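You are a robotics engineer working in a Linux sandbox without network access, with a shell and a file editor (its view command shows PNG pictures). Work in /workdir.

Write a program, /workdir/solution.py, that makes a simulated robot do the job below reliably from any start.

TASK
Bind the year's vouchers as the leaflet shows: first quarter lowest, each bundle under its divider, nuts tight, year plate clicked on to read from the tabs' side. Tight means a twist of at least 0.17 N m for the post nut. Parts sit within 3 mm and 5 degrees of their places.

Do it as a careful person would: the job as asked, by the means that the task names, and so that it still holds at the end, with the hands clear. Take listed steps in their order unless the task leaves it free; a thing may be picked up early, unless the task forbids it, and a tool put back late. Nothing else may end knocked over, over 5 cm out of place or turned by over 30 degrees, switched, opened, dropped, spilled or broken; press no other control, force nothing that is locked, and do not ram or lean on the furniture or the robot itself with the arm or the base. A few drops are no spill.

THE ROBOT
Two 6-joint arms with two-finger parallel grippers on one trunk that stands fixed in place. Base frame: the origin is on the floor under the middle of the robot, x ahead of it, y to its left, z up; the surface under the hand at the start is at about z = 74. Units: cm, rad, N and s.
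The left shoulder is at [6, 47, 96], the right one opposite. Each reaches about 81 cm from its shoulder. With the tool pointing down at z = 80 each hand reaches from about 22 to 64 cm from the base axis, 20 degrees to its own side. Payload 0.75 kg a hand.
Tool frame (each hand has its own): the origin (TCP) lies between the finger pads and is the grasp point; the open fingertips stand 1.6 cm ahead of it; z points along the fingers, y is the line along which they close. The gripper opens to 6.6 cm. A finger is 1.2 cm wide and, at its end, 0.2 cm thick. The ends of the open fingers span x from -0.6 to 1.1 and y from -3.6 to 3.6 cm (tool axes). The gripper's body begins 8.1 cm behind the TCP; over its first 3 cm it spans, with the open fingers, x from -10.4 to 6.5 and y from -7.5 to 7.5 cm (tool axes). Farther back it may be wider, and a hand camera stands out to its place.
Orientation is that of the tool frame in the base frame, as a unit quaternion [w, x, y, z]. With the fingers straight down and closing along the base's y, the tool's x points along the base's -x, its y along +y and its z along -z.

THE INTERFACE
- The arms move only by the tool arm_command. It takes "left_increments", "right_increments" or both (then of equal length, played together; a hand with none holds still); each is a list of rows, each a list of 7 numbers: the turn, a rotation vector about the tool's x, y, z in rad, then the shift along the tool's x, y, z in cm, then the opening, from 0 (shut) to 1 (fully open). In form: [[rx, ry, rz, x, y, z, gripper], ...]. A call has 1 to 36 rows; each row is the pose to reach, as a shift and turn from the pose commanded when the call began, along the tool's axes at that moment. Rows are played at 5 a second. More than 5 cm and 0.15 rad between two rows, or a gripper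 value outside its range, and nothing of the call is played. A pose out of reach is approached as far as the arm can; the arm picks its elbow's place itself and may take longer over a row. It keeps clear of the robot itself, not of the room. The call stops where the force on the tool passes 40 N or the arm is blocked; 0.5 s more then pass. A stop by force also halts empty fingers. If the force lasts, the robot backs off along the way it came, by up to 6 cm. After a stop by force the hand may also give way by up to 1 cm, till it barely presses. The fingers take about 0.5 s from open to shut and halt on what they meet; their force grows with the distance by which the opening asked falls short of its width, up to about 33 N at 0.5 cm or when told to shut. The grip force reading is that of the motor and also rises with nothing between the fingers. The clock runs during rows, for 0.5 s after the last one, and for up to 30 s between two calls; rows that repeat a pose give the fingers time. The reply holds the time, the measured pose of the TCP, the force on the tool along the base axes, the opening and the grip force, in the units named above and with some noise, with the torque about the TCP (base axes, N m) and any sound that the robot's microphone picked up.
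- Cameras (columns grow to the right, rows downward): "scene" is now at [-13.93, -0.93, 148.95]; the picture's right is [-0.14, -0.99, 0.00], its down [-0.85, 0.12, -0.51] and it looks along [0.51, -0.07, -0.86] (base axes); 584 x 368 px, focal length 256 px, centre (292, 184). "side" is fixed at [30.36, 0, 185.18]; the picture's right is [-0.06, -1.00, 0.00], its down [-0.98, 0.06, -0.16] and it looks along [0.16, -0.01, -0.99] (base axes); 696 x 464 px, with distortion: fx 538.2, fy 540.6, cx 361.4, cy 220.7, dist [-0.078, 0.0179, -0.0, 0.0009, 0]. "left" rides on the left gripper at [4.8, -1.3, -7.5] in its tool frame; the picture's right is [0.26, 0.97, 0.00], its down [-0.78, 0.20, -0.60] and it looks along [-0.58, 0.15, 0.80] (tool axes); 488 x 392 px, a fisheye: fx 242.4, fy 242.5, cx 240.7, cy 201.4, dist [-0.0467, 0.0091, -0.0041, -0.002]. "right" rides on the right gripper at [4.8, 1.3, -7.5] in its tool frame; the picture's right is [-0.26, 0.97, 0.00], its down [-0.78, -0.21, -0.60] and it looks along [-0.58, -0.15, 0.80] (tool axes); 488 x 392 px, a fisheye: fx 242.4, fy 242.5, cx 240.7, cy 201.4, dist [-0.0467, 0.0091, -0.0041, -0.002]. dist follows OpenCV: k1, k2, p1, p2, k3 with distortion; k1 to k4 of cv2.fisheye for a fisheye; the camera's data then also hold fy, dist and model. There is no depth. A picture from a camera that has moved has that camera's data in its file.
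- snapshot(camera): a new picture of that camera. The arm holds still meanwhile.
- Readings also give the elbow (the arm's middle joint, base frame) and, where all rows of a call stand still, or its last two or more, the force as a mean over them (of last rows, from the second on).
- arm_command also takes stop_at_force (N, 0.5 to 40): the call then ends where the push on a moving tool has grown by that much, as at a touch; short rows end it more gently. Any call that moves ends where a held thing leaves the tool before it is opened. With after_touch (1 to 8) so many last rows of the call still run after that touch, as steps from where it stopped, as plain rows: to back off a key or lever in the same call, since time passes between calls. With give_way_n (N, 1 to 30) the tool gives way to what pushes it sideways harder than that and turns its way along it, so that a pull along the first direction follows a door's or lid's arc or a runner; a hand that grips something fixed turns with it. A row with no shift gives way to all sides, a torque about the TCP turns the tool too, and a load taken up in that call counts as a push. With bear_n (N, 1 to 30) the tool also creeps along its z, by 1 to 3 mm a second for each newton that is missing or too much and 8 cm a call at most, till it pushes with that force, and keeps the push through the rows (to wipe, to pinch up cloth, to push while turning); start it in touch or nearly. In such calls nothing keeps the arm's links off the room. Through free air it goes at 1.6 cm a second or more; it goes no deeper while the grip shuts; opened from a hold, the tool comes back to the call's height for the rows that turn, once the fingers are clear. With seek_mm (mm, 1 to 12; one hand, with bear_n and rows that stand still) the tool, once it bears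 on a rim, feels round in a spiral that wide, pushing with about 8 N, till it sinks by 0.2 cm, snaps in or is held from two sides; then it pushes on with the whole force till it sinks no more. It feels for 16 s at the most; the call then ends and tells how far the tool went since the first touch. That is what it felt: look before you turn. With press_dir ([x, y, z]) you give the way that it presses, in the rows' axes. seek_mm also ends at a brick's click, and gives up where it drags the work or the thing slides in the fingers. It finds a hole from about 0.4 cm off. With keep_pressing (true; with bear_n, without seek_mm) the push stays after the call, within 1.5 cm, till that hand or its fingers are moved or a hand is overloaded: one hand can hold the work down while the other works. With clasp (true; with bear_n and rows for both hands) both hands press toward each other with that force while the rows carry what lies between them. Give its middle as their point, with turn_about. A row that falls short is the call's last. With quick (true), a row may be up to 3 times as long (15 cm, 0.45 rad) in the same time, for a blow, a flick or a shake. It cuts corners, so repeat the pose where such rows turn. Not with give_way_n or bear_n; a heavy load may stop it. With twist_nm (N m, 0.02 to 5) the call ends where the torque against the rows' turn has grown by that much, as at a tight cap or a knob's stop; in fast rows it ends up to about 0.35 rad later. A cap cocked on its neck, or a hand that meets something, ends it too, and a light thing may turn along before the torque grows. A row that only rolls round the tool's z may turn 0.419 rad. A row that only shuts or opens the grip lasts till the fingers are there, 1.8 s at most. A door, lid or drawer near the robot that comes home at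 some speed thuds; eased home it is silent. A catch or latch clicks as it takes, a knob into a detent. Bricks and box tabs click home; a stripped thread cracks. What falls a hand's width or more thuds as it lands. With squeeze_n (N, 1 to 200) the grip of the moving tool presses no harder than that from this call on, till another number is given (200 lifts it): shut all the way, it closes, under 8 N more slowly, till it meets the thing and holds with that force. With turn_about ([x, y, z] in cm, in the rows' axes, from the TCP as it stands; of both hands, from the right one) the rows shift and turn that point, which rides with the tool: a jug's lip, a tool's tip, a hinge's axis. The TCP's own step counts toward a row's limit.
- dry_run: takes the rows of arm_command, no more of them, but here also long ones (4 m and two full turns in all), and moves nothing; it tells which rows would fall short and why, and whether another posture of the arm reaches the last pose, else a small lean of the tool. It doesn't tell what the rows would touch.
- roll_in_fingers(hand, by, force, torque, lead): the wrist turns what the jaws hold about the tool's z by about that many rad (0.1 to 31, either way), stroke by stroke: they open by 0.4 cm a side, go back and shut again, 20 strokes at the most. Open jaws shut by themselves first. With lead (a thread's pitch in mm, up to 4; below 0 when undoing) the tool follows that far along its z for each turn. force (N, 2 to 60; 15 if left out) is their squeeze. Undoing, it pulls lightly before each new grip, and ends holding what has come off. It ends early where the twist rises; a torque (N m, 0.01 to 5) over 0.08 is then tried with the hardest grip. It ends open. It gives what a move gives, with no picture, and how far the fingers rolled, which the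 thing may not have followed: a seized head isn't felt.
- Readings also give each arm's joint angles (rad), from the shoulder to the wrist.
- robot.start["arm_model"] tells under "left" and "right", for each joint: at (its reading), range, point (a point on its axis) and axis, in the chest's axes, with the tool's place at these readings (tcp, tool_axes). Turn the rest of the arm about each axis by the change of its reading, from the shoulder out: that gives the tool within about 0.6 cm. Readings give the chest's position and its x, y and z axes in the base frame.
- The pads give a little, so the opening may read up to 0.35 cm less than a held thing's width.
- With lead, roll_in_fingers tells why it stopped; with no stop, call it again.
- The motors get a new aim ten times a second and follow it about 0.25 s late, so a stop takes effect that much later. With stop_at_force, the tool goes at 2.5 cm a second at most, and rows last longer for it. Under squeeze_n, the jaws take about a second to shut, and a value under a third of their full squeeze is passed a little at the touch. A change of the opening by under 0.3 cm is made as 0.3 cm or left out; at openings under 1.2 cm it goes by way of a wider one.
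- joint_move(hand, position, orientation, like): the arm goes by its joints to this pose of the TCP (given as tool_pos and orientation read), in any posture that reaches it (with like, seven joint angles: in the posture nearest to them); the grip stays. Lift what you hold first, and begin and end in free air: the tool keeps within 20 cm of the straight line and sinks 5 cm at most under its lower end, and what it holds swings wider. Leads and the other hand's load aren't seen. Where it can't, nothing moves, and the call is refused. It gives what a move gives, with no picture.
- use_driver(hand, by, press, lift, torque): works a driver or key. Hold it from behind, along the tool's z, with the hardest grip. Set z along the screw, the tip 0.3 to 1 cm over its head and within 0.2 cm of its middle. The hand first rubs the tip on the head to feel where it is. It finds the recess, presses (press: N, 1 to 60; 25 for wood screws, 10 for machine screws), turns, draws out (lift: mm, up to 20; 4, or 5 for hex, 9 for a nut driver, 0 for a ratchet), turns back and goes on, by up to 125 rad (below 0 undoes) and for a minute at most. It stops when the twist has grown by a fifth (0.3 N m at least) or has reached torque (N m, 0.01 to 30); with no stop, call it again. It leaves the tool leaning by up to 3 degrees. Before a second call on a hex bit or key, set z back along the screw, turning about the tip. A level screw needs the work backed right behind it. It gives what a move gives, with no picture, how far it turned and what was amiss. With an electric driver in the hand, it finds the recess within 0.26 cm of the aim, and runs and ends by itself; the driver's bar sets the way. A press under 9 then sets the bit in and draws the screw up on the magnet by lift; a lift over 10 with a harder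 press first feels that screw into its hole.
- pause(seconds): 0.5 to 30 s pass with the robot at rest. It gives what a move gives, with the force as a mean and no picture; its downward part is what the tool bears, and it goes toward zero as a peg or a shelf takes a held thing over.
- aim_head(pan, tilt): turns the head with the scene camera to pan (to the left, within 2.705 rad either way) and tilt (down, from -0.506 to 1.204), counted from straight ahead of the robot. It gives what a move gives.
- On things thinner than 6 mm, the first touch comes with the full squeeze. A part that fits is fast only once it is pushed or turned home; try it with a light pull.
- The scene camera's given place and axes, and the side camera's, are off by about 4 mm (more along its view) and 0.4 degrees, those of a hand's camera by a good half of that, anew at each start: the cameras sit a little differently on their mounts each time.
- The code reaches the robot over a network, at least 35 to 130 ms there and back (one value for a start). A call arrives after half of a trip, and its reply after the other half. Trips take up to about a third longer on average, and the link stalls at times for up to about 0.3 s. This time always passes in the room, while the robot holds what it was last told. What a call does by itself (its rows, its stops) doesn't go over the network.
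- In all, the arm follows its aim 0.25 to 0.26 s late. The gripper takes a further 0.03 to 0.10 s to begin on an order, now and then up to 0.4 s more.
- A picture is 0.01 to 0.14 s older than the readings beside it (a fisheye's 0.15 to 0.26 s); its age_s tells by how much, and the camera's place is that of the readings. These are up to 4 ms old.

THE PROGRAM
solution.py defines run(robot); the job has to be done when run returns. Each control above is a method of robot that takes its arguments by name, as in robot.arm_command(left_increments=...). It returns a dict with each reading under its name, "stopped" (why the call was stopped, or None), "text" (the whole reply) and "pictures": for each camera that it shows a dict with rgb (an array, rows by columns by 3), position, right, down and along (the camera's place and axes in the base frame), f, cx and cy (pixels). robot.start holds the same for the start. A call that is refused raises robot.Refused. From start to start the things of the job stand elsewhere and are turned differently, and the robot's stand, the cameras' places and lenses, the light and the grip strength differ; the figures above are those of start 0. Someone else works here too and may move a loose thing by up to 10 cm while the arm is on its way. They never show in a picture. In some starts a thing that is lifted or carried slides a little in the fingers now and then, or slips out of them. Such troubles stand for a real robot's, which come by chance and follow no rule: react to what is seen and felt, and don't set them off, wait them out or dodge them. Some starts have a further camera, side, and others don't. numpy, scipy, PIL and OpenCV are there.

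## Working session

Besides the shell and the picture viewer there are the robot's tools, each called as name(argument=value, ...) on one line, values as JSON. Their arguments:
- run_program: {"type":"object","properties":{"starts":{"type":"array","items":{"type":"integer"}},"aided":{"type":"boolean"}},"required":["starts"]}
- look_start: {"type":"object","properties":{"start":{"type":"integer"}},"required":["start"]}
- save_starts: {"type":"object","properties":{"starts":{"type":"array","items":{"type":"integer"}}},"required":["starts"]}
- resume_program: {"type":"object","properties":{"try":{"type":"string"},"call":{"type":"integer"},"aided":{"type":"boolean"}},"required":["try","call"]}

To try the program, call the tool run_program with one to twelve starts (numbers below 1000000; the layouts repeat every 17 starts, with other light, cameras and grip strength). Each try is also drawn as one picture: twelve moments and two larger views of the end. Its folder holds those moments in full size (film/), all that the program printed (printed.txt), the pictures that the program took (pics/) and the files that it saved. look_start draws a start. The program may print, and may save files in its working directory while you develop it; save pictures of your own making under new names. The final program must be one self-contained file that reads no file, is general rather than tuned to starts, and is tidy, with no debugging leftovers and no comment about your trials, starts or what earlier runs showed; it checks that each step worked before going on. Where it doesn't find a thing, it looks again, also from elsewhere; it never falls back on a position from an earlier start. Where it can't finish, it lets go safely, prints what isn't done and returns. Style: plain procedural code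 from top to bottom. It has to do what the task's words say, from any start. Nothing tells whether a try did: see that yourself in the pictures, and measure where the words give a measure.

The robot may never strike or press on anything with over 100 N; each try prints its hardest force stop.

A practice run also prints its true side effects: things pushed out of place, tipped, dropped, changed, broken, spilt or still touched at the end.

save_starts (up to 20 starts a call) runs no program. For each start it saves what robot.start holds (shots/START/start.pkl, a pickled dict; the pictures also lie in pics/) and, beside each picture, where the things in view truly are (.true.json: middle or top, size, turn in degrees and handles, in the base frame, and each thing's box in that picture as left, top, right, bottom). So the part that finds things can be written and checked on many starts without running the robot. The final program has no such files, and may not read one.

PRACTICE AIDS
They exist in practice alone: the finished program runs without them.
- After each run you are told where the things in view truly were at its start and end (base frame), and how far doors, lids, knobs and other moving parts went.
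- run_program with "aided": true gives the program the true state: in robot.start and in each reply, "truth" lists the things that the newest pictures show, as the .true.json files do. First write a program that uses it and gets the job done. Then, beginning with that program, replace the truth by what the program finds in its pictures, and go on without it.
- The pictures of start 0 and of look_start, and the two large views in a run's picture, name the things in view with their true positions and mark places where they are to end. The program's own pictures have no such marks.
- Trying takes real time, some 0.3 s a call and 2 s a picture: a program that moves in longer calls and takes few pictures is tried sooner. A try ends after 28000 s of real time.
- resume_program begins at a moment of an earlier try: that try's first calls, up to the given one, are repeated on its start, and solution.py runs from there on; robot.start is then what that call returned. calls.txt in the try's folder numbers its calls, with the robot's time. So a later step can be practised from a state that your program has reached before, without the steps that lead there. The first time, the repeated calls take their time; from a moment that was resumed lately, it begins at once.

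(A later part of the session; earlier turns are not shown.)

```bash
cd /workdir && cat src/50_plan.py src/60_handle.py
```

```text
# ---------------------------------------------------------------- planning

@lru_cache
def hand_points(gap):
    """Points on the face of the gripper's body, on the camera and on the fingers."""
    points = [(x, y, -9.7) for x in np.linspace(-10.4, 6.5, 13) for y in np.linspace(-7.5, 7.5, 11) if abs(x) < 5 or abs(y) < 5]
    points += [(x, y, -9.0) for x in (4, 5, 6) for y in np.linspace(-2.4, 2.4, 5)]
    for back in np.arange(0, 9.7, 0.6):
        thick = np.interp(back, (0, 2.9, 3.0, 6.5), (0.23, 1.4, 2.3, 3.6))
        points += [(x, side * (gap / 2 + y), -back) for side in (1, -1) for y in (0, thick / 2, thick)
                   for x in np.linspace(TIP_FAR - 0.36 * back, TIP_NEAR + 0.22 * back, 2 + int(back / 1.5))]
    return np.array(points)


def gap_to_box(points, pose, low, high):
    """How far the points stay from a box that reaches from its pose down to the table."""
    local = apply(inv(pose), points)
    return np.c_[low - local[:, :2], local[:, :2] - high, local[:, 2]].max(1).min()


def gap_to_posts(points, back):
    return min(gap_to_box(points, back @ flat(*post, POST_HEIGHT), -0.7, 0.7) for post in POSTS)


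def gap_to_leaflet(points):
    """How far the points stay from the leaflet, with a margin for its being turned."""
    x, y, z = points.T
    return np.maximum(LEAFLET[0] - 2 + 0.2 * (z - TABLE) - x, np.abs(y - LEAFLET[1]) - LEAFLET_WIDTH / 2 - 1.5).min()


def room(points, ignore):
    """How far the points stay from the leaflet, the robot's stand, the card rests, the binder and the parts."""
    gaps = [gap_to_leaflet(points) + LEAFLET[2], np.maximum(points[:, 0] - STAND_EDGE, points[:, 2] - STAND_TOP).min()]
    for name in set(PLACE) - set(ignore) - set(STACK):
        corners = corners_of(name)[:, :2]
        gaps.append(gap_to_box(points, PLACE[name], corners.min(0), corners.max(0)))
    if "rests" not in ignore:
        gaps += [gap_to_box(points, rest, -5, 5) for rest in RESTS]
    if "back" not in ignore:
        gaps += [gap_to_posts(points, PLACE["back"]), gap_to_box(points, PLACE["back"] @ flat(z=stack_height()), (-7.3, -4), (7.3, 3))]
    return min(gaps)


def footprint(name, margin):
    length, width, thick = SIZE[name]
    return np.array([(x, y, -thick) for x in np.linspace(-1, 1, int(length) + 4) * (length / 2 + margin * (0.6 if length > 5 else 1))
                     for y in np.linspace(-1, 1, int(width) + 4) * (width / 2 + margin)])


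def free_room(name, pose, ignore=()):
    """How much room is left round a part, with space for the fingers, if it is put down there."""
    return room(apply(raised(pose, -1), footprint(name, 2.2)), (name, *ignore))


def on_rest(name, pose):
    return pose[2, 3] - SIZE[name][2] > TABLE + 0.6


def grips(name, pose):
    """The ways to take a part: a cost, the hand's pose in the part's frame, and the width between the fingers."""
    length, width, thick = SIZE[name]
    depth = thick - 0.3 if "bundle" in name else {"back": 0.4, "cover": 0.6, "bar": 0.4, "plate": 0.6}.get(name, 0.7)
    depth = min(depth, thick + (0.05 if not on_rest(name, pose) else 0.25 if name in STRAYS else 1))
    offsets, yaws = (0,), (0, np.pi)
    if name in NUTS:
        depth, yaws = 0.9, np.arange(36) * np.pi / 18
    elif name == "plate":
        yaws = np.arange(4) * np.pi / 2
    elif "divider" in name:
        offsets = [x for x in (0, -1.1, 1.1, -2, 2, -5.9, 5.9) if abs(x - TAB_X[name.split()[0]]) > 2.7]
    else:
        offsets = (0, -1, 1, -2, 2) + (-3.5, 3.5) * ("bundle" in name) + (-5.9, 5.9) * (name == "cover")
    for lean in (0, 0.15, 0.3, 0.45, 0.6, 0.72):
        for yaw in yaws:
            across = abs(np.sin(yaw)) > 0.5 and name == "plate"
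            for offset in offsets:
                middle = 0.0 if name in NUTS and lean == 0 else (TIP_NEAR + TIP_FAR) / 2
                grip = flat(offset, 0, 0.48 * np.sin(lean) - depth, yaw) @ pointing_down(0, lean) @ flat(x=-middle)
                yield lean + 0.12 * abs(offset) + 0.2 * across, grip, length if across else width


def opening_for(width):
    return min(width + 1.8, FULL_OPENING)


def pickups(name, pose, suits=lambda hand, grip: True):
    """The grips that suit and with which a hand can take the part from this pose, the best first.

    A part that has fallen may lie on others, which the fingertips may then touch.
    """
    options, ignore = [], [name] + ["rests"] * int(on_rest(name, pose) and tilt_of(pose) < 0.05)
    for cost, grip, width in grips(name, pose):
        goal = pose @ grip
        for hand in filter(lambda hand: suits(hand, grip), HANDS):
            failures = sum(hand == other and apart(goal, tried)[0] < 2.5 and apart(goal, tried)[1] < 0.1 for other, tried in FAILED)
            if failures < 2 and goal[2, 2] < -0.66 and reachable(hand, goal, 0.4) and reachable(hand, raised(goal, 3.5), 0.4):
                points = apply(raised(goal, 0.6 * (name in STRAYS)), hand_points(opening_for(width)))
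                spare = min(room(points, ignore), gap_to_posts(points, pose) if name == "back" else 9)
                if spare > 0.05 and points[:, 2].min() > TABLE - 0.25:
                    strain = 0.02 * abs(joints_for(hand, goal)[5]) + 0.15 * max(overreach(hand, goal) + 1.5, 0)
                    options.append((cost + max(0.6 - spare, 0) + strain + 0.5 * failures, hand, grip, width))
    return [option[1:] for option in sorted(options, key=lambda option: option[0])]


def can_place(hand, grip, goal):
    return reachable(hand, goal @ grip, 0.5) and reachable(hand, at_height(goal @ grip, CLEAR), 0.5)


def mounting_pose(name, hand, grip):
    """Where the part goes on the binder, turned to suit this grip if it may be."""
    yaws = np.arange(16) * np.pi / 8 if name in NUTS else (0, np.pi) if name == "bar" else (0,)
    return min([PLACE["back"] @ seat(name) @ flat(yaw=yaw) for yaw in yaws],
               key=lambda goal: abs(joints_for(hand, goal @ grip)[5]) - 9 * can_place(hand, grip, goal))


def can_mount(name, hand, grip):
    if np.arccos(-grip[2, 2]) > (0.05 if name in NUTS else 0.35 if name == "plate" else 0.65) or abs(grip[0, 3]) > 3.0:
        return False
    goal = mounting_pose(name, hand, grip)
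    return can_place(hand, grip, goal) and (name not in LAYERS or gap_to_posts(apply(goal @ grip, hand_points(FULL_OPENING)), PLACE["back"]) > 0.3)


def table_places(hand, near, far):
    """Points on the table at such distances from a shoulder, away from the binder's place, each with its bearing."""
    points = [np.array([x, y]) for x in range(26, 58, 3) for y in range(-60, 61, 3) if x > (36 if STACK else 42) or abs(y) > 20]
    return [(point, np.arctan2(*(point - SHOULDER[hand][:2])[::-1])) for point in points if near < norm(point - SHOULDER[hand][:2]) < far]


def staging_place(name, hand, grip, suits=lambda hand, grip: True):
    """A free place where this hand can put the part down so that a grip that suits can take it again."""
    thick, places = SIZE[name][2], []
    if resting_height(name) > REST + thick - 0.1:
        places += [(rest[0, 3] - 99, raised(rest, thick) @ flat(yaw=yaw), ["rests"]) for rest in RESTS for yaw in (0, np.pi)]
    for point, bearing in table_places(hand, 34, 66):
        cost = norm(point - PLACE[name][:2, 3]) + 3 * max(norm(point - SHOULDER[hand][:2]) - 54, 0)
        yaw = bearing - yaw_of(grip @ pointing_down())
        places += [(cost + 5 * abs(twist), flat(*point, TABLE + thick, yaw + twist), []) for twist in (0, -0.6, 0.6)]
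    for _, goal, ignore in sorted(places, key=lambda place: place[0]):
        if can_place(hand, grip, goal) and free_room(name, goal, ignore) > (-1.0 if ignore else 0.5):
            if room(apply(goal @ grip, hand_points(FULL_OPENING)), [name, *ignore]) > 0.3 and pickups(name, goal, suits):
                return goal
    return None


def end_grip(name):
    """A grip at a part's end, away from any tab, with the hand leaning out over that end."""
    length, _, thick = SIZE[name]
    yaw = np.pi * ("divider" in name and TAB_X[name.split()[0]] < 0)
    return flat(yaw=yaw) @ flat(1.0 - length / 2, 0, 0.3 - min(thick, 0.8)) @ pointing_down(0, 0.72) @ flat(x=-(TIP_NEAR + TIP_FAR) / 2)


def tipping(name, pose):
    """The hand's way as it raises one end of a part and tips it past the upright, over its other end."""
    grip, points, path = end_grip(name), hand_points(FULL_OPENING), []
    hinge = pose @ flat(yaw=yaw_of(grip @ pointing_down())) @ flat(SIZE[name][0] / 2, 0, -SIZE[name][2])
    for angle in np.linspace(0.07, 2.0, 26):
        step = hinge @ frame(turn(1, angle)) @ inv(hinge) @ pose @ grip
        path.append(raised(step, max(0.4 * angle, TABLE + 0.6 * angle - apply(step, points)[:, 2].min())))
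    return path


def tipping_place(name, hand):
    """A free place where this hand has the room to tip a part over, or None."""
    places = [(norm(point - PLACE[name][:2, 3]), flat(*point, TABLE + SIZE[name][2], bearing + yaw))
              for point, bearing in table_places(hand, 36, 50) for yaw in (1.5, -1.5, 1.64, -1.64)]
    for _, place in sorted(places, key=lambda place: place[0]):
        landing = place @ flat(yaw=yaw_of(end_grip(name) @ pointing_down())) @ flat(x=SIZE[name][0])
        if min(free_room(name, place), free_room(name, landing)) > 0.5 and abs(landing[1, 3]) < 58 and landing[0, 3] > 28:
            path = tipping(name, place)[::5]
            if all(reachable(hand, pose, 1) and room(apply(pose, hand_points(FULL_OPENING)), [name]) > 0.7 for pose in path):
                return place
    return None


def pressing_pose(name, hand, spot):
    """The most upright pose in which the shut fingertips bear on this spot of a part's top, or None."""
    for lean in (0.3, 0.45, 0.6, 0.75, 0.88, 0.05):
        press = spot @ pointing_down(0, lean) @ flat(x=-TIP_NEAR)
        if reachable(hand, raised(press, 2), 0.3):
            points = np.vstack([apply(raised(press, 0.5 * (name in STRAYS)), hand_points(0)), apply(raised(press, 3), hand_points(FULL_OPENING))])
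            if min(room(points, [name]), gap_to_posts(points, PLACE["back"]), points[:, 2].min() - TABLE + 0.1) > 0.2:
                return press
    return None


def drags(name, suits):
    """Ways to slide a part to a handier place under the fingertips, the best first: the hand, its first and last pose, the shift."""
    pose, options, least = PLACE[name], [], 2 * bool(pickups(name, PLACE[name]))
    needed = min(room(apply(pose, footprint(name, 0)), [name]), 0.3) - 0.05
    for hand in HANDS:
        outward = pose[:2, 3] - SHOULDER[hand][:2]
        spots = [flat(*apply(pose, (x, 0, 0)), np.arctan2(outward[1], outward[0]) + twist)
                 for x in (0, -1, 1, -2.5, 2.5, -4.5, 4.5) if abs(x) < SIZE[name][0] / 2 - 1 for twist in (0, -0.8, 0.8)]
        spot = next((spot for spot in spots if pressing_pose(name, hand, spot) is not None), None)
        for heading in () if spot is None else np.arange(20) * np.pi / 10:
            spare, gain = 1.0, 0
            for distance in np.arange(1.5, 17, 1.5):
                shift = flat(*(distance * turn(2, heading)[:, 0]))
                spare, end = min(spare, room(apply(shift @ pose, footprint(name, 0)), [name])), pressing_pose(name, hand, shift @ spot)
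                radius = norm(outward + shift[:2, 3])
                if spare < needed or end is None or radius > max(norm(outward), 58):
                    break
                cost = 0.3 * distance + 1.5 * max(radius - 55, 0) * (gain < 2) - 25 * gain - 4 * min(spare, free_room(name, shift @ pose))
                options += [(cost, hand, pressing_pose(name, hand, spot), end, shift)] * (gain >= least)
                if gain == 2:
                    break
                gain = 2 if pickups(name, shift @ pose, suits) else int(not least and bool(pickups(name, shift @ pose)))
    return [option[1:] for option in sorted(options, key=lambda option: option[0])]


def binder_places():
    """Places for the binder that both hands reach pointing down, the best first, each with what lies in the way."""
    places = []
    for x in np.arange(26.5, 32, 1.5):
        for y in np.arange(-9, 8, 1.5):
            for slant in (0, -0.25, 0.25):
                pose = flat(x, y, TABLE + 0.4, np.pi / 2 + slant)
                if all(reachable(hand, flat(x, y + 2 * shift, 87) @ pointing_down(), 0.5) for hand in HANDS for shift in (-1, 1)):
                    if free_room("back", pose, PLACE) >= 0.2:
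                        blockers = [name for name in PLACE if name != "back" and free_room("back", pose, set(PLACE) - {name}) < 0.2]
                        cost = sum(5 if on_rest(name, PLACE[name]) else 1 for name in blockers) + 0.01 * np.hypot(x - 29, y + 1) + 0.3 * abs(slant) - 0.1 * min(free_room("back", pose, blockers), 2)
                        places.append((cost, pose, blockers))
    return [place[1:] for place in sorted(places, key=lambda place: place[0])]


def viewpoints(hand, hover, points):
    """Poses near the hover from which the camera looks steeply on these points, past the fingers and what they hold."""
    arm = ARM[hand]
    view = field_of_view(hand, arm["lens"])
    if "held" in arm:
        hide(view, hull_mask(view, inv(arm["mount"]) @ arm["held"], corners_of(arm["load"])))
    margin = cv2.distanceTransform(np.pad(view["open"][1:-1, 1:-1], 1).astype(np.uint8), cv2.DIST_L2, 3)
    shifts = np.array([(x, y, z) for x in np.arange(-14, 14.1) for y in np.arange(-14, 14.1) for z in (2, 3.5, 5, 7)])
    camera = hover @ arm["mount"]
    rays = points - camera[:3, 3] - shifts[:, None]
    spare = sample(margin, project(view, rays @ camera[:3, :3])).min(1)
    costs = 0.6 * norm(shifts, axis=1) + 14 * (norm(rays[..., :2], axis=2) / -rays[..., 2]).max(1) + 1.5 * np.maximum(18 - spare, 0)
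    costs += 20 * (spare < 6)
    costs += 1.5 * np.maximum(STAND_EDGE + 9 - hover[0, 3] - shifts[:, 0], 0)
    chosen = []
    for index in np.argsort(costs):
        if len(chosen) == 4 or chosen and costs[index] > costs[chosen[0]] + 9:
            break
        if all(norm(shifts[index] - shifts[other]) > 2.9 for other in chosen) and reachable(hand, flat(*shifts[index]) @ hover, 0.6):
            chosen.append(index)
    if not chosen:
        raise Trouble("the binder is out of reach")
    DBG[:] = [(*shifts[i], int(spare[i]), round(float((norm(rays[i, :, :2], axis=1) / -rays[i, :, 2]).max()), 2)) for i in chosen]
    return [flat(*shifts[index]) @ hover for index in chosen]

# ---------------------------------------------------------------- taking and putting down

def squeeze_for(name):
    return 10 if "divider" in name else 25


def holds(hand):
    return "held" in ARM[hand] and abs(ARM[hand]["gap"] - ARM[hand]["held gap"]) < 0.4


def check_hold(view, name):
    """Notes how the picture shows the part to sit in the fingers, and hides it in the picture."""
    arm = ARM[view["hand"]]
    if not holds(view["hand"]):
        raise Trouble(f"the {name} has left the fingers")
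    expected = inv(arm["mount"]) @ arm["held"]
    slips = [flat(), flat(z=0.4), frame(turn(1, 0.2)), frame(turn(1, -0.2)), flat(x=0.6), flat(x=-0.6)]
    for guess in [inv(arm["mount"]) @ slip @ arm["held"] for slip in slips]:
        if name in NUTS:
            nut = fit_nut(view, guess, (0.03, 0.03, 0.001, 1, 1, 0.1))
            pose = nut["pose"] if nut["found"] > 0.5 else None
        elif name == "plate":
            pose, likeness = fit_plate(view, guess, (0.03, 0.1, 0.1, 1, 1, 0.1))
            pose = pose if likeness > 0.65 else None
        else:
            sighting = fit_part(view, name, guess, slack=NARROW if name == "bar" else LOOSE)
            pose = sighting and sighting["pose"]
        if pose is not None:
            arm["held"] = arm["mount"] @ pose
            hide(view, hull_mask(view, pose, corners_of(name)))
            return apart(expected, pose)
    raise Trouble(f"the {name} does not sit in the fingers as it should")


def confirm_place(hand, name):
    """Looks at a part once more. False if it doesn't lie as it was thought to."""
    last, flipped, pose = PLACE[name], name in FLIPPED, sight(look(hand), name)
    if pose is None:
        locate(name)
        return False
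    PLACE[name] = pose
    return apart(last, pose)[0] < 1.2 and (apart(last, pose)[1] < 0.15 or name in NUTS) and flipped == (name in FLIPPED)


def unjam(hand, name):
    """Turns a part level about its hole, if it hangs askew on a post."""
    pose = PLACE[name]
    for hole in holes_of(name) if name in LAYERS and tilt_of(pose) > 0.05 else ():
        hole = apply(MIRROR if name in FLIPPED else np.eye(4), (*hole, 0))
        if norm(apply(inv(PLACE["back"]) @ pose, hole)[:2] - POSTS, axis=1).min() < 0.7:
            level = flat(*apply(pose, hole), yaw_of(pose)) @ flat(*-hole)
            return glide(hand, level @ inv(ARM[hand]["held"]), 1.5)


def approach(hand, name, grip):
    """Comes over a part in two steps, looking at it after each. False if it doesn't lie as it was thought to."""
    use(hand)
    travel(hand, at_height(PLACE[name] @ grip @ flat(z=-10), CLEAR))
    set_grip(hand, FULL_OPENING)
    if not confirm_place(hand, name):
        return False
    follow(hand, line(true_pose(hand), PLACE[name] @ flat(z=3.0) @ grip, 1.5))
    return confirm_place(hand, name)


def take(hand, name, grip, width):
    """Shuts the fingers on a part. False if that has to be planned anew."""
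    FAILED.append((hand, PLACE[name] @ grip))
    if not approach(hand, name, grip):
        return False
    if opening_for(width) < FULL_OPENING:
        set_grip(hand, opening_for(width))
    goal, sink = PLACE[name] @ grip, -apply(grip, (TIP_NEAR, 0, 0))[2]
    settle(hand, PLACE[name] @ flat(z=sink + 0.55) @ grip)
    lower(hand, goal, 0.9)
    if true_pose(hand)[2, 3] > goal[2, 3] + max(sink - 0.2, 0.5) or not width - 0.6 < (gap := set_grip(hand, 0, squeeze_for(name))) < width + 0.3:
        note('missed', true_pose(hand)[2, 3] - goal[2, 3], ARM[hand]['gap'])
        let_go(hand, width)
        return False
    ARM[hand].update({"load": name, "held": inv(true_pose(hand)) @ PLACE[name], "held gap": gap})
    FAILED.pop()
    forget_mark(name)
    unjam(hand, name)
    return True


def let_go(hand, width=None):
    set_grip(hand, opening_for(width or ARM[hand]["gap"]))
    ARM[hand].pop("held", None)
    rise(hand)


def put_down(hand, name, goal):
    arm = ARM[hand]
    travel(hand, aloft(hand, goal @ inv(arm["held"])))
    try:
        check_hold(look(hand), name)
    except Trouble:
        if not holds(hand):
            raise
    pose = goal @ inv(arm["held"])
    pose = at_height(pose, max(pose[2, 3], TABLE + 0.1))
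    follow(hand, line(true_pose(hand), raised(pose, 2.5), 1.5))
    settle(hand, raised(pose, 0.8), 0.25)
    lower(hand, pose)
    let_go(hand)
    PLACE[name] = goal


def bear_down(hand, path, force, **options):
    """Moves along these poses while pressing straight down."""
    down = true_pose(hand)[:3, :3].T @ (0, 0, -1)
    reply = follow(hand, path, bear_n=force, press_dir=down.tolist(), **options)
    lose_aim(hand)
    return reply


def drag(name, hand, start, end, shift):
    """Pulls a part over the table with the fingertips on its top."""
    planned = PLACE[name]
    if not approach(hand, name, inv(planned) @ start):
        return
    start, end = (flat(*(PLACE[name] - planned)[:3, 3]) @ pose for pose in (start, end))
    set_grip(hand, 0, 10)
    settle(hand, raised(start, 0.5), 0.2)
    forget_mark(name)
    lift = true_pose(hand)[2, 3] - start[2, 3]
    bear_down(hand, [raised(pose, lift) for pose in [start] * 7 + line(start, end, 0.65)], 3)
    PLACE[name] = shift @ PLACE[name]
    rise(hand)
    set_grip(hand, FULL_OPENING)
    confirm_place(hand, name)


def tip_over(hand, name):
    """Turns a part that lies upside down at a tipping place over one of its ends."""
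    if not take(hand, name, end_grip(name), SIZE[name][1]):
        return
    path = tipping(name, PLACE[name])
    for start in range(0, len(path), 9):
        follow(hand, path[start:start + 9])
    PLACE[name] = levelled(path[-1] @ ARM[hand].pop("held"), TABLE + SIZE[name][2])
    set_grip(hand, FULL_OPENING)
    follow(hand, line(true_pose(hand), at_height(path[9], CLEAR + 4), 2))
    locate(name)


def fetch(name, suits):
    """Gets a part into a hand, right side up and in a grip that suits, if need be by way of other places. Returns the hand."""
    if name not in PLACE:
        locate(name, "cover" if name == "bar" else None)
    LEAFLET[2] = 0.0
    for _ in range(16):
        tipping_places = {hand: tipping_place(name, hand) for hand in HANDS if name in FLIPPED}
        verdicts = {}

        def will_do(hand, grip):
            if tipping_places:
                return tipping_places[hand] is not None and can_place(hand, grip, tipping_places[hand])
            if (key := (hand, grip.tobytes())) not in verdicts:
                verdicts[key] = suits(hand, grip)
            return verdicts[key]

        options = pickups(name, PLACE[name])
        kinds = [(hand, round(grip[2, 2], 2)) for hand, grip, _ in options]
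        unlike = [option for index, option in enumerate(options) if index < 3 or kinds[index] not in kinds[:index]]
        choice = next(((option, None) for option in options if will_do(*option[:2])), None)
        choice = choice or next(((option, place) for option in unlike if (place := staging_place(name, *option[:2], will_do)) is not None), None)
        if choice is None:
            if ways := drags(name, will_do):
                drag(name, *ways[0])
            elif LEAFLET[2] < 3:
                LEAFLET[2] += 1.0
            else:
                break
            continue
        (hand, grip, width), place = choice
        if not take(hand, name, grip, width):
            continue
        if place is None and not tipping_places:
            return hand
        put_down(hand, name, tipping_places[hand] if place is None else place)
        if place is None:
            tip_over(hand, name)
    raise Trouble(f"the {name} can't be taken")


def put_aside(name):
    """Moves a part that lies in the way to a free place."""
    hand = fetch(name, lambda hand, grip: staging_place(name, hand, grip) is not None)
    place = staging_place(name, hand, inv(ARM[hand]["held"]))
    if place is None:
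        raise Trouble(f"there is no room for the {name}")
    put_down(hand, name, place)
```

```bash
cd /workdir && cat src/70_mount.py src/75_finish.py src/80_run.py
```

```text
# ---------------------------------------------------------------- putting a part on the binder

def set_out_binder(name):
    """Moves the binder's back to where both hands reach it pointing down."""
    goal, blockers = binder_places()[0]
    for blocker in blockers:
        put_aside(blocker)
    hand = fetch("back", lambda hand, grip: can_place(hand, grip, goal))
    put_down(hand, "back", goal)
    if not confirm_place(hand, "back"):
        raise Trouble("the binder is not where it was put")


def pegs_for(name):
    """The tips of the posts, or the ends of the stud, that a part goes over, in the back's frame."""
    if name == "plate":
        return np.array([(x, STUD_Y, seat("cover")[2, 3] + STUD_HEIGHT) for x, _ in holes_of(name)])
    return np.array([(*post, POST_HEIGHT) for post in ([POSTS[NUTS.index(name)]] if name in NUTS else POSTS)])


def hover_over_pegs(hand, name):
    """The hand's pose with the held part just over its pegs."""
    goal = mounting_pose(name, hand, inv(ARM[hand]["held"]))
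    return at_height(goal, PLACE["back"][2, 3] + pegs_for(name)[0, 2] + SIZE[name][2] + 0.3) @ inv(ARM[hand]["held"])


def holes_from_pegs(hand, name):
    """How far the held part's holes lie beside their pegs, and how deep the pegs reach into them."""
    holes = apply(inv(PLACE["back"]) @ true_pose(hand) @ ARM[hand]["held"], [(*hole, -SIZE[name][2]) for hole in holes_of(name)])
    offsets = holes[:, None] - pegs_for(name)
    return norm(offsets[..., :2], axis=2).min(1).max(), -offsets[..., 2].max() - GIVE * max(ARM[hand]["force"][2], 0)


def find_pegs(view, name):
    """The back's pose, measured on the pegs for this part. None if the picture doesn't show them."""
    back, posts = levelled(PLACE["back"]), pegs_for(name)[:, :2]
    if name in LAYERS:
        return find_posts(view, back, posts, stack_height())
    if name == "plate":
        cover = find_stud(view, back @ seat("cover"))
        return None if cover is None else cover @ inv(seat("cover"))
    bar = fit(view, inv(camera_pose(view)) @ back @ seat("bar"), outline("bar"), (10, 6, 4, 3, 2.5, 1.5, 1.25), (0.002, 0.002, 0.1, 1, 1, 0.05))
    if bar["found"] < 0.75 or bar["seen"] < 0.4:
        return None
    back = levelled(camera_pose(view) @ bar["pose"] @ inv(seat("bar")))
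    finer = find_posts(view, back, posts, stack_height(), 0.09)
    return back if finer is None else flat(*np.clip((finer - back)[:2, 3] / 2, -0.05, 0.05)) @ back


def aim_at_pegs(hand, name, rank):
    """Measures the pegs and the held part in one picture, and brings the part just over the pegs."""
    points = [(x, y, z) for x, y, top in pegs_for(name) for z in np.linspace(min(max(stack_height(), 3), top - 0.5), top, 4)]
    points += [(1.55 * x, y + side, stack_height()) for x, y, _ in pegs_for(name) for side in (-0.8, 0.8) if name in NUTS]
    for rank in range(rank, rank + 4):
        poses = viewpoints(hand, hover_over_pegs(hand, name), apply(PLACE["back"], points))
        travel(hand, poses[rank % len(poses)])
        view = look(hand)
        check_hold(view, name)
        back = find_pegs(view, name)
        note('pegs', name, rank, np.array(DBG), None if back is None else to_vector(inv(PLACE['back']) @ back)[2:] * [57, 10, 10, 10])
        if back is not None:
            PLACE["back"] = back
            break
        if (back := sight(view, "back")) is not None:
            PLACE["back"] = back
    else:
        raise Trouble(f"the place for the {name} can't be made out")
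    follow(hand, line(true_pose(hand), raised(hover_over_pegs(hand, name), 2), 1.5))
    for _ in range(3):
        settle(hand, hover_over_pegs(hand, name), 0.07)
        slip, twist = check_hold(look(hand), name)
        note('hover', slip, twist, holes_from_pegs(hand, name)[0])
        if holes_from_pegs(hand, name)[0] < 0.11 and twist < 0.03:
            return


def goes_over_posts(hand, name, seek):
    """Feels down from the hover. True if the holes sink well below the tips, without a push.

    A nut that sits on the post's tip may then seek for it in a spiral.
    """
    steps, enough = ((0.8, 0.3), 0.3) if name in NUTS else ((1.3, 0.6), 0.55)
    for step in steps:
        follow(hand, line(true_pose(hand), raised(true_pose(hand), -step), 0.4))
        slip, twist = check_hold(look(hand), name)
        depth = holes_from_pegs(hand, name)[1]
        note('in', slip, twist, ARM[hand]['force'], depth)
        if depth > enough or ARM[hand]["force"][2] > 8 or slip + 3 * twist > 0.25:
            break
    if seek and depth < enough:
        reply = bear_down(hand, [true_pose(hand)] * 3, 8, seek_mm=3)
        check_hold(look(hand), name)
        depth = holes_from_pegs(hand, name)[1]
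        note('sought', txt(reply), ARM[hand]['force'], depth)
    return depth > enough


def thread(name):
    """Fetches a layer or a nut and gets it over the tips of its posts. Returns the hand that holds it."""
    hand = fetch(name, lambda hand, grip: can_mount(name, hand, grip))
    beside, depth = holes_from_pegs(hand, name)
    if name in LAYERS and beside < 0.7 and depth > 0.3:
        return hand
    back = PLACE["back"]
    for attempt in range(5):
        aim_at_pegs(hand, name, attempt)
        if goes_over_posts(hand, name, name in NUTS and attempt > 0):
            return hand
        rise(hand)
        PLACE["back"] = back if attempt % 2 == 0 else PLACE["back"]
    raise Trouble(f"the {name} does not go over the posts")


def is_seated(view, name, pressed):
    """Whether the picture shows the layer in its place on the binder, whose place is then noted anew.

    None if it doesn't show the layer. One that was felt to be down need not look quite so.
    """
    goal = PLACE["back"] @ seat(name)
    pose = sight_flat(view, name, goal, goal[:2, 3], 4)
    if pose is None and (sighting := fit_part(view, name, inv(camera_pose(view)) @ goal, slack=FLOATING, needed=0.6)):
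        pose = seen_pose(sighting)
    note('seated', name, None if pose is None else to_vector(inv(goal) @ pose) * [57, 57, 57, 10, 10, 10])
    if pose is None:
        return None
    PLACE[name] = pose @ flat(yaw=np.pi) if name == "bar" and abs(yaw_of(inv(goal) @ pose)) > np.pi / 2 else pose
    back, leeway = levelled(PLACE[name] @ inv(seat(name)), PLACE["back"][2, 3]), 2.4 if pressed else 1
    if name in FLIPPED or tilt_of(pose) > 0.05 * leeway or abs(pose[2, 3] - goal[2, 3]) > 0.35 * leeway or not posts_fit(view, back):
        return False
    if name != "bar":
        PLACE["back"] = back
    return True


def hangs_on_posts(name):
    holes = apply(inv(PLACE["back"]) @ PLACE[name], [(*hole, -SIZE[name][2]) for hole in holes_of(name)])
    return name not in FLIPPED and norm(holes[:, :2] - POSTS, axis=1).max() < 0.7 and holes[:, 2].max() < POST_HEIGHT - 0.3


def press_home(hand, name):
    """Pushes a layer that hangs on the posts down, with the shut fingertips between them. True if it came to the stack."""
    spot = PLACE["back"] @ flat(0, POSTS[0][1], seat(name)[2, 3])
    press = min([spot @ pointing_down(yaw) @ flat(x=-(TIP_NEAR + TIP_FAR) / 2) for yaw in (0, np.pi)], key=lambda pose: abs(joints_for(hand, pose)[5]))
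    travel(hand, aloft(hand, press))
    set_grip(hand, 0, 10)
    settle(hand, at_height(press, PLACE["back"][2, 3] + POST_HEIGHT + 0.5), 0.15)
    glide(hand, at_height(press, max(apply(PLACE[name], (0, holes_of(name)[0][1], 0))[2], press[2, 3]) + 0.3), 1.5)
    for force in (5, 8, 8):
        bear_down(hand, [true_pose(hand)] * 8, force)
        note('home', true_pose(hand)[2, 3] - press[2, 3], ARM[hand]['force'])
        if down := true_pose(hand)[2, 3] < press[2, 3] + 0.3:
            break
    rise(hand)
    set_grip(hand, FULL_OPENING)
    return down


def see_home(view, name):
    """Whether a layer is in its place on the binder. One that hangs on the posts is pressed down first."""
    seated = is_seated(view, name, False)
    if seated is False and hangs_on_posts(name):
        pressed = press_home(view["hand"], name)
        seated = is_seated(look(view["hand"]), name, pressed)
    return bool(seated)


def add_layer(name):
    """Lowers a layer over the posts and lets it go on the stack."""
    hand = thread(name)
    arm = ARM[hand]
    end = mounting_pose(name, hand, inv(arm["held"])) @ inv(arm["held"])
    lower(hand, at_height(end, max(end[2, 3], PLACE["back"][2, 3] + stack_height() + 0.15)))
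    note('down', arm['force'], to_vector(inv(end) @ true_pose(hand)) * [57, 57, 57, 10, 10, 10])
    let_go(hand)
    PLACE[name] = PLACE["back"] @ seat(name)
    set_grip(hand, FULL_OPENING)
    if not see_home(look(hand), name):
        raise Trouble(f"the {name} is not seen on the stack")


# ---------------------------------------------------------------- the nuts and the plate

def spin(hand, angle, **options):
    """Turns the wrist quickly. Returns the reply."""
    aim, count = ARM[hand]["aim"], int(abs(angle) / 0.4) + 1
    return play(hand, [aim + np.eye(6)[5] * angle * (i + 1) / count for i in range(count)], **options)


def follow_binder(view, name):
    """Notes where the picture shows the binder, which may have turned about this nut's post. Returns that angle."""
    post, camera = PLACE["back"] @ seat(name), camera_pose(view)
    fits = [fit(view, inv(camera) @ post @ flat(yaw=yaw) @ inv(seat(name)) @ seat("cover"), outline("cover"),
                (14, 10, 10, 6, 4, 3, 2.5, 1.5), (0.002, 0.002, 0.2, 1, 1, 0.03)) for yaw in (0, -0.15, -0.3, -0.45, 0.15, 0.3)]
    best = max(fits, key=lambda one: one["found"] * one["seen"])
    DBG[:] = [best["found"], best["seen"]]
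    if best["found"] > 0.65 and best["seen"] > 0.4:
        PLACE["back"] = levelled(camera @ best["pose"] @ inv(seat("cover")), PLACE["back"][2, 3])
    return yaw_of(inv(post) @ PLACE["back"])


def nut_on_post(view, name):
    """How far the picture shows the nut to stand over the bar, or None if it isn't on its post."""
    goal, camera = PLACE["back"] @ seat(name), camera_pose(view)
    shifts = [(0, 0)] + [0.35 * turn(2, angle)[:2, 0] for angle in np.arange(6) * np.pi / 3]
    fits = [fit_nut(view, inv(camera) @ goal @ flat(*shift, height), (0.002, 0.002, 0.001, 1, 1, 0.5)) for shift in shifts for height in (0.1, 0.6)]
    best = max(fits, key=lambda one: one["found"])
    offset = (camera @ best["pose"] - goal)[:3, 3]
    DBG[:] = [best["found"], best["seen"], *offset]
    if best["found"] < 0.64 or norm(offset[:2]) > 1.0 or not -0.4 < offset[2] < 1.1:
        return None
    PLACE["back"] = flat(*offset[:2]) @ PLACE["back"]
    PLACE[name] = raised(PLACE["back"] @ seat(name), offset[2])
    return offset[2]


def over_bar(hand):
    """How high the fingertips are over the clamp bar."""
    return true_pose(hand)[2, 3] + 0.7 * GIVE * max(ARM[hand]["force"][2], 0) - PLACE["back"][2, 3] - stack_height()


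def grip_nut(hand, name, wrist, inset):
    """Lifts the fingers off the nut, turns the wrist back to this angle, looks, and grips the nut anew.

    The inset is how far the nut lies from the wrist's axis toward the middle of the pads.
    """
    set_grip(hand, 4.6)
    ARM[hand].pop("held", None)
    for _ in range(4):
        if over_bar(hand) < 2.0:
            follow(hand, line(true_pose(hand), raised(true_pose(hand), 2.9 - over_bar(hand)), 1.0))
    spin(hand, wrist - ARM[hand]["joints"][5])
    view = look(hand)
    follow_binder(view, name)
    if (height := nut_on_post(view, name)) is None:
        raise Trouble(f"the {name} is not seen on its post")
    goal = flat(*PLACE[name][:3, 3], yaw_of(true_pose(hand) @ pointing_down())) @ pointing_down() @ flat(-inset, 0, 0.9 + min(height, 0))
    settle(hand, goal, 0.16)
    note('grip', np.array(DBG), to_vector(inv(goal) @ true_pose(hand))[3:] * 10, over_bar(hand))
    if abs(set_grip(hand, 0, 200) - SIZE[name][0]) > 0.35:
        raise Trouble(f"the fingers missed the {name}")
    return height


def run_down(hand, name):
    """Spins a nut down its post till it bears on the bar. Returns the twist that the wrist reads at idle."""
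    idle = []
    for _ in range(14):
        height = grip_nut(hand, name, -2.7, 0.08)
        if height < 0.3 and len(idle) > 8:
            break
        reply = spin(hand, 5.4, bear_n=5, twist_nm=0.11)
        lose_aim(hand)
        note('fast', reply[hand + "_torque"][2], bool(reply["stopped"]), ARM[hand]['force'], over_bar(hand))
        if reply["stopped"] and height < 0.35:
            break
        idle += [] if reply["stopped"] else [reply[hand + "_torque"][2]]
    else:
        raise Trouble(f"the {name} does not run down its post")
    return np.median(idle) if len(idle) > 2 else 0.04


def tighten(hand, name, idle):
    """Turns a nut on in small steps till it is tight, pressing just so hard that the binder doesn't turn along.

    The wrist's reading is rough, so it has to be far over the mark, or over it after several grips. Returns that twist.
    """
    press, twists = 5, [0.0, 0.0]
    for margin in (1.6, 1.2, 1.15, 1.05, 1.0, 1.0):
        grip_nut(hand, name, -2.0, 0.27)
        for _ in range(10):
            nut, start = PLACE["back"] @ seat(name), true_pose(hand)
            path = [nut @ flat(yaw=-0.1 * step) @ inv(nut) @ start for step in (1, 2, 3, 4)]
            reply = follow(hand, path, rest=3, bear_n=press, twist_nm=0.5)
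            lose_aim(hand)
            angle = follow_binder(look(hand), name)
            note('slow', press, reply[hand + "_torque"][2] - idle, ARM[hand]['force'], over_bar(hand), ARM[hand]['gap'], angle, np.array(DBG), reply['stopped'], TRUTH.get('back', {}).get('yaw'), [t[2] for t in nuts_truth(_LOG[-1]['reply']) if t[0] == 'post n' and norm(np.array(t[1]) - nut[:3, 3]) < 3])
            if reply["stopped"] or over_bar(hand) < 0.1 or ARM[hand]["gap"] < 2.22:
                break
            twists.append(reply[hand + "_torque"][2] - idle)
            if np.mean(twists[-2:]) > 1.6 * TIGHT:
                return np.mean(twists[-2:])
            if angle < -0.07:
                press = min(press + 3, 14)
                break
        if margin < 1.6 and np.mean(sorted(twists)[-2:]) > margin * TIGHT:
            break
    return np.mean(sorted(twists)[-2:])


def hand_over(name):
    """Brings the nearer hand over a part's place on the binder, open and pointing down. Returns the hand."""
    place = (PLACE["back"] @ seat(name))[:2, 3]
    hand = min(HANDS, key=lambda hand: norm(place - SHOULDER[hand][:2]))
    use(hand)
    set_grip(hand, FULL_OPENING)
    travel(hand, overlook(hand, place, CLEAR + 1))
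    return hand


def add_nut(name):
    """Sets a nut on its post, unless it is there, and screws it tight."""
    hand = hand_over(name) if on_binder(name) else thread(name)
    TWISTS[name] = tighten(hand, name, run_down(hand, name))
    note('twist', TWISTS[name])
    let_go(hand)
    if TWISTS[name] < 0.6 * TIGHT:
        raise Trouble(f"the {name} does not come tight")


def set_on_stud(name):
    """Fetches the plate, feels its socket onto the stud and lets it go there."""
    hand = fetch(name, lambda hand, grip: can_mount(name, hand, grip))
    for attempt in range(4):
        aim_at_pegs(hand, name, attempt)
        set_grip(hand, 0, 200)
        follow(hand, line(true_pose(hand), raised(true_pose(hand), -0.5), 0.2))
        reply = bear_down(hand, [true_pose(hand)] * 3, 12, seek_mm=4)
        check_hold(look(hand), name)
        note('seek', txt(reply)[1:], ARM[hand]['force'], *holes_from_pegs(hand, name), tr('plate'))
        if holes_from_pegs(hand, name)[1] > 0.08 or snapped():
            PLACE[name] = PLACE["back"] @ seat(name)
            return let_go(hand)
        rise(hand)
    raise Trouble(f"the {name} does not go onto the stud")


def snapped():
    return any("snap" in sound or "click" in sound for sound in HEARD)


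def plate_in_place(hand, name):
    """Looks at the plate on the cover. Its pose, if it lies on the stud and reads from the tabs' side."""
    view, goal = look(hand), PLACE["back"] @ seat(name)
    pose = find_plate(view, goal[:2, 3], 3, goal[2, 3] + 0.1)
    note('plate', None if pose is None else to_vector(inv(goal) @ pose)[2:] * [57, 10, 10, 10], tr('plate'))
    if pose is None or apart(goal, pose)[0] > 1.0 or apart(goal, pose)[1] > 0.15:
        raise Trouble(f"the {name} is not seen on the stud")
    return pose


def add_plate(name):
    """Sets the plate on the stud, unless it is there, and presses it with the shut fingertips till it snaps."""
    if not on_binder(name):
        HEARD.clear()
        set_on_stud(name)
    hand = hand_over(name)
    plate = plate_in_place(hand, name)
    if not snapped():
        press = min([plate @ pointing_down(yaw) @ flat(x=-(TIP_NEAR + TIP_FAR) / 2) for yaw in np.arange(4) * np.pi / 2],
                    key=lambda pose: abs(joints_for(hand, pose)[5]))
        travel(hand, aloft(hand, press))
        set_grip(hand, 0, 10)
        settle(hand, raised(press, 0.7), 0.12)
        for force in (8, 14, 20, 26, 30):
            if not snapped():
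                bear_down(hand, [true_pose(hand)] * 8, force)
                note('press', force, HEARD, ARM[hand]['force'], tr('plate'))
        rise(hand)
        set_grip(hand, FULL_OPENING)
        plate_in_place(hand, name)
    if not snapped():
        raise Trouble(f"the {name} does not snap on")


# ---------------------------------------------------------------- the whole job

def free_hands():
    """Puts down what a hand still holds, opens the fingers and lifts them clear."""
    for hand in HANDS:
        arm = ARM[hand]
        if "held" in arm:
            name = arm["load"]
            STRAYS.add(name)
            PLACE[name] = levelled(true_pose(hand) @ arm["held"], resting_height(name))
            if holds(hand) and (place := staging_place(name, hand, inv(arm["held"]))) is not None:
                put_down(hand, name, place)
        set_grip(hand, max(opening_for(arm["gap"]), 3))
        arm.pop("held", None)
        rise(hand)


def look_at_binder():
    """A picture of the whole binder with its posts, taken by the nearer hand."""
    back = PLACE["back"]
    hand = min(HANDS, key=lambda hand: norm(back[:2, 3] - SHOULDER[hand][:2]))
    use(hand)
    set_grip(hand, FULL_OPENING)
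    points = np.vstack([[(*post, POST_HEIGHT) for post in POSTS], corners_of("back") + (0, 0, stack_height())])
    travel(hand, viewpoints(hand, overlook(hand, back[:2, 3], CLEAR), apply(back, points))[0])
    return look(hand)


def uncover(name):
    """Looks at the parts round the last place of a lost one, and puts aside those that have been knocked about."""
    for other in set(PLACE) & set(LAYERS) - set(STACK) - {name}:
        last = PLACE[other]
        if name in PLACE and norm((last - PLACE[name])[:2, 3]) < 30:
            locate(other)
            if other in STRAYS or norm((last - PLACE[other])[:3, 3]) > 1.5:
                put_aside(other)


def recover(name):
    """Clears up after a step that failed, and finds the binder and the part again. True if the part is in its place."""
    free_hands()
    STRAYS.add(name)
    if name != "back":
        view = look_at_binder()
        if name in LAYERS and see_home(view, name):
            return True
        if name in NUTS:
            follow_binder(view, name)
            if nut_on_post(view, name) is not None:
                return False
        if (back := sight(view, "back")) is not None:
            PLACE["back"] = back
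    try:
        locate(name)
    except Trouble:
        uncover(name)
        locate(name)
    return False


def carry_out(step, name):
    """Does a step for a part, clearing up and trying again when it fails."""
    failure = None
    for _ in range(7):
        try:
            if not (failure and recover(name)):
                step(name)
            return
        except Trouble as trouble:
            note('RECOVER', trouble)
            failure = trouble
    raise failure


def leave():
    """Lets go of what is held, and takes the hands clear of the work."""
    for tidy_up in (free_hands, free_hands, lambda: park("left"), lambda: park("right")):
        try:
            tidy_up()
        except (Trouble, ROBOT.Refused) as trouble:
            print(f"While clearing up: {trouble}")


def run(robot):
    wake(robot)
    steps = [(set_out_binder, "back"), *((add_layer, name) for name in LAYERS), *((add_nut, name) for name in NUTS), (add_plate, "plate")]
    try:
        survey()
        checkpoint('survey')
        for step, name in steps:
            carry_out(step, name)
            STACK.extend([name] * (name != "back"))
            STRAYS.discard(name)
            note('DONE', name, tr(name), tr('back'))
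            checkpoint(name)
        print("All layers and both nuts are on, and the plate has snapped on.")
        for name, twist in TWISTS.items():
            print(f"The {name} took {twist:.2f} N m" + ("." if twist >= TIGHT else ": it may not be tight."))
    except Exception as trouble:
        note(_tb.format_exc())
        print(f"Stopped: {trouble}. Not done: {', '.join(part for _, part in steps[1:] if part not in STACK)}.")
    leave()
```

```bash
cd /workdir && cat dev/tumble.py dev/x40.py; for d in runs/033_*; do echo == $d; grep -n "File \"" $d/notes.txt | cut -c1-160 | tail -9; done
```

```text
# practice: a small part is let go tilted, on purpose
def tumble(name,lean,across=False):
    hand=fetch(name,lambda h,g:-g[2,2]>.95 and (name in NUTS or (abs(g[0,1])>.5)==across));arm=ARM[hand]
    pts=[(norm(p-PLACE[name][:2,3]),p,b) for p,b in table_places(hand,54,62) if abs(p[1])<50]
    for _,p,b in sorted(pts,key=lambda x:x[0]):
        pose=flat(*p,TABLE+3.4,b)@pointing_down(0,lean)
        if room(apply(pose,hand_points(5)),[name])>.5 and free_room(name,flat(*p,75))>1.5: break
    travel(hand,at_height(flat(*p,0,b)@pointing_down(0,.5),CLEAR))
    follow(hand,line(true_pose(hand),at_height(pose,CLEAR),2));follow(hand,line(true_pose(hand),pose,1));lower(hand,pose)
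    set_grip(hand,6.6);arm.pop('held');follow(hand,line(true_pose(hand),at_height(pose,CLEAR),1))
    PLACE[name]=flat(*p,resting_height(name));return hand,p
def body(robot):
    wake(robot);survey();checkpoint('survey');rng=np.random.default_rng(int(PLACE['back'][0,3]*1000))
    for name,lean,across in ((NUTS[0],1.25,0),(NUTS[1],1.45,0),('plate',1.3+.2*rng.random(),bool(rng.integers(2)))):
        try: hand,p=tumble(name,lean,across)
        except Trouble as t: note('T',t);free_hands();continue
        for d in ((0,0),(-7,4),(2,-8)):
            travel(hand,overlook(hand,p+d,88 if d[0] else 82));look(hand)
        note('TUMBLED',name,lean,across,p,nuts_truth(_LOG[-1]['reply']));checkpoint(name)
def run(robot): logged(body,robot)
== runs/033_start42
5:  File "solution.py", line 2181, in logged
8:  File "solution.py", line 2217, in body
11:  File "solution.py", line 2209, in tumble
14:  File "solution.py", line 289, in follow
16:  File "solution.py", line 275, in play
19:  File "solution.py", line 2159, in g
== runs/033_start44
6:  File "solution.py", line 2181, in logged
9:  File "solution.py", line 2217, in body
12:  File "solution.py", line 2209, in tumble
15:  File "solution.py", line 289, in follow
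17:  File "solution.py", line 275, in play
20:  File "solution.py", line 2159, in g
== runs/033_start50
31:  File "solution.py", line 2218, in body
34:  File "solution.py", line 2052, in free_hands
37:  File "solution.py", line 2190, in g
40:  File "solution.py", line 1584, in put_down
43:  File "solution.py", line 289, in follow
45:  File "solution.py", line 275, in play
48:  File "solution.py", line 2159, in g
== runs/033_start53
5:  File "solution.py", line 2181, in logged
8:  File "solution.py", line 2220, in body
11:  File "solution.py", line 370, in travel
14:  File "solution.py", line 289, in follow
16:  File "solution.py", line 275, in play
19:  File "solution.py", line 2159, in g
```

```bash
cd /workdir && for s in 50 53; do grep -v "^ \|^Traceback" runs/033_start$s/notes.txt | cut -c1-260 | head -12; done; cat dev/logger.py | head -70
```

```text
[35] CHECKPOINT survey t=87
[48] take right first nut lean 0.00 off 0.0 True 2.35 [ 50.29 -46.48  75.31  -0.     0.  ]
[56] STOPPED arm_command stopped in row 9 (right hand): the force on the tool passed its limit at 45 N (the readings are from after the stop); the commanded pose is now the measured one
[56] T the right arm was stopped: stopped in row 9 (right hand): the force on the tool passed its limit at 45 N (the readings are from after the stop); the commanded pose is now the measured one
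[62] REFUSED arm_command row 1 steps farther than a row can; nothing moved
[62] Traceback (most recent call last):
<run_path>.Trouble: the right arm was stopped: stopped in row 9 (right hand): the force on the tool passed its limit at 45 N (the readings are from after the stop); the commanded pose is now the measured one

During handling of the above exception, another exception occurred:

Refused: row 1 steps farther than a row can; nothing moved

[35] CHECKPOINT survey t=85
[47] take right first nut lean 0.00 off 0.0 True 2.38 [ 45.06 -20.68  75.29   0.     0.  ]
[59] REFUSED arm_command row 9 steps farther than a row can; nothing moved
[59] Traceback (most recent call last):
Refused: row 9 steps farther than a row can; nothing moved

[59] END t=136 cpu=15
import pickle as _pk, time as _tm, traceback as _tb, copy as _cp
_NAME={'binder back':'back','binder cover':'cover','clamp bar':'bar','post nut':'nut','year plate':'plate',**{c+' voucher bundle':c+' bundle' for c in COLOURS},**{o+' quarter divider':c+' divider' for o,c in zip(('first','second','third','fourth'),COLOURS)}}
QUIET=set();_LIMIT=[5000];_LOG=[];_NOTE=open('notes.txt','w');_T0=_tm.time();_N=[0];TRUTH={}
np.set_printoptions(precision=2,suppress=True,linewidth=200)
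def note(*a):
    if a and a[0] in QUIET: return
    print('[%d]'%_N[0],*[round(float(x),3) if isinstance(x,(float,np.floating)) else x for x in a],file=_NOTE,flush=True)
def short(T): return np.r_[T[:3,3],np.degrees([yaw_of(T),tilt_of(T)])]
class Proxy:
    def __init__(s,r): s.r=r;s.start=r.start;s.Refused=r.Refused
    def __getattr__(s,n):
        f=getattr(s.r,n)
        def g(**k):
            if _tm.time()-_T0>_LIMIT[0]: raise SystemError('practice time is over')
            try: rep=f(**k)
            except s.r.Refused as e:
                note('REFUSED',n,str(e)[:300]);raise
            _N[0]+=1
            e={'n':_N[0],'real':_tm.time()-_T0,'call':n,'args':k,'reply':{a:b for a,b in rep.items() if a!='pictures'},'where':[f.name for f in _tb.extract_stack()[:-1]][-6:]}
            if n=='snapshot':
                p=dict(rep['pictures'][k['camera']]);p['rgb']=cv2.imencode('.png',p['rgb'])[1];e['pic']=p
                e['state']=_pk.dumps(({h:{k:v for k,v in a.items() if k!='lens'} for h,a in ARM.items()},PLACE,STACK,STRAYS,FLIPPED,RESTS,LEAFLET))
                for t in rep.get('truth',[]): TRUTH[_NAME.get(t['name'],t['name'])]=t
            if rep.get('stopped'): note('STOPPED',n,rep['stopped'])
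            _LOG.append(e);return rep
        return g
def checkpoint(label):
    _pk.dump((_N[0],ARM,PLACE,STACK,MARKS,RESTS,LEAFLET,STRAYS,FLIPPED,LAYERS),open('ck_%s.pkl'%label.replace(' ','_'),'wb'));note('CHECKPOINT',label,'t=%d'%(_tm.time()-_T0))
def restore(path):
    n,a,p,s,m,r,l,*x=_pk.load(open(path,'rb'));x and (STRAYS.update(x[0]),FLIPPED.update(x[1]));LEAFLET[:]=(list(l)+[0.])[:3];_N[0]=n;ARM.update(a);PLACE.update(p);STACK[:]=s;MARKS[:]=m;RESTS[:]=r
def resume(robot,run,label):
    global ROBOT
    ROBOT=robot;restore('/workdir/runs/%s/ck_%s.pkl'%(run,label))
def txt(r): return [l for l in r['text'].split('\n') if not l.startswith(('left_','right_','chest','head','time'))]
def nuts_truth(r): return [(t['name'][:6],t['centre'],t['yaw'],t['tilt']) for t in r.get('truth',[]) if 'nut' in t['name'] or 'back' in t['name'] or 'plate' in t['name']]
def logged(body,robot):
    try: body(Proxy(robot))
    except Exception: note(_tb.format_exc());print(_tb.format_exc()[-120:])
    note('END t=%d cpu=%d'%(_tm.time()-_T0,_tm.process_time()))
    _pk.dump(_LOG,open('log.pkl','wb'))
def tr(n):
    t=TRUTH.get(n);return t and (t['centre'],t['yaw'],t['tilt'])
def _wrap(fn,show):
    f=globals()[fn]
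    def g(*a,**k):
        try: r=f(*a,**k)
        except Trouble as e: note(fn,'TROUBLE',e);raise
        note(fn,*show(r,*a));return r
    globals()[fn]=g
_wrap('take',lambda r,h,n,g,w:(h,n,'lean %.2f off %.1f'%(np.arccos(-g[2,2]),g[0,3]),r,ARM[h]['gap'],short(PLACE[n])))
_wrap('put_down',lambda r,h,n,g:(h,n,short(g)))
_wrap('drag',lambda r,n,h,a,b,s:(h,n,s[:2,3],short(PLACE[n])))
_wrap('locate',lambda r,n,*a:(n,short(PLACE[n]),'FLIPPED' if n in FLIPPED else '',tr(n)))
_wrap('tip_over',lambda r,h,n:(h,n))
```

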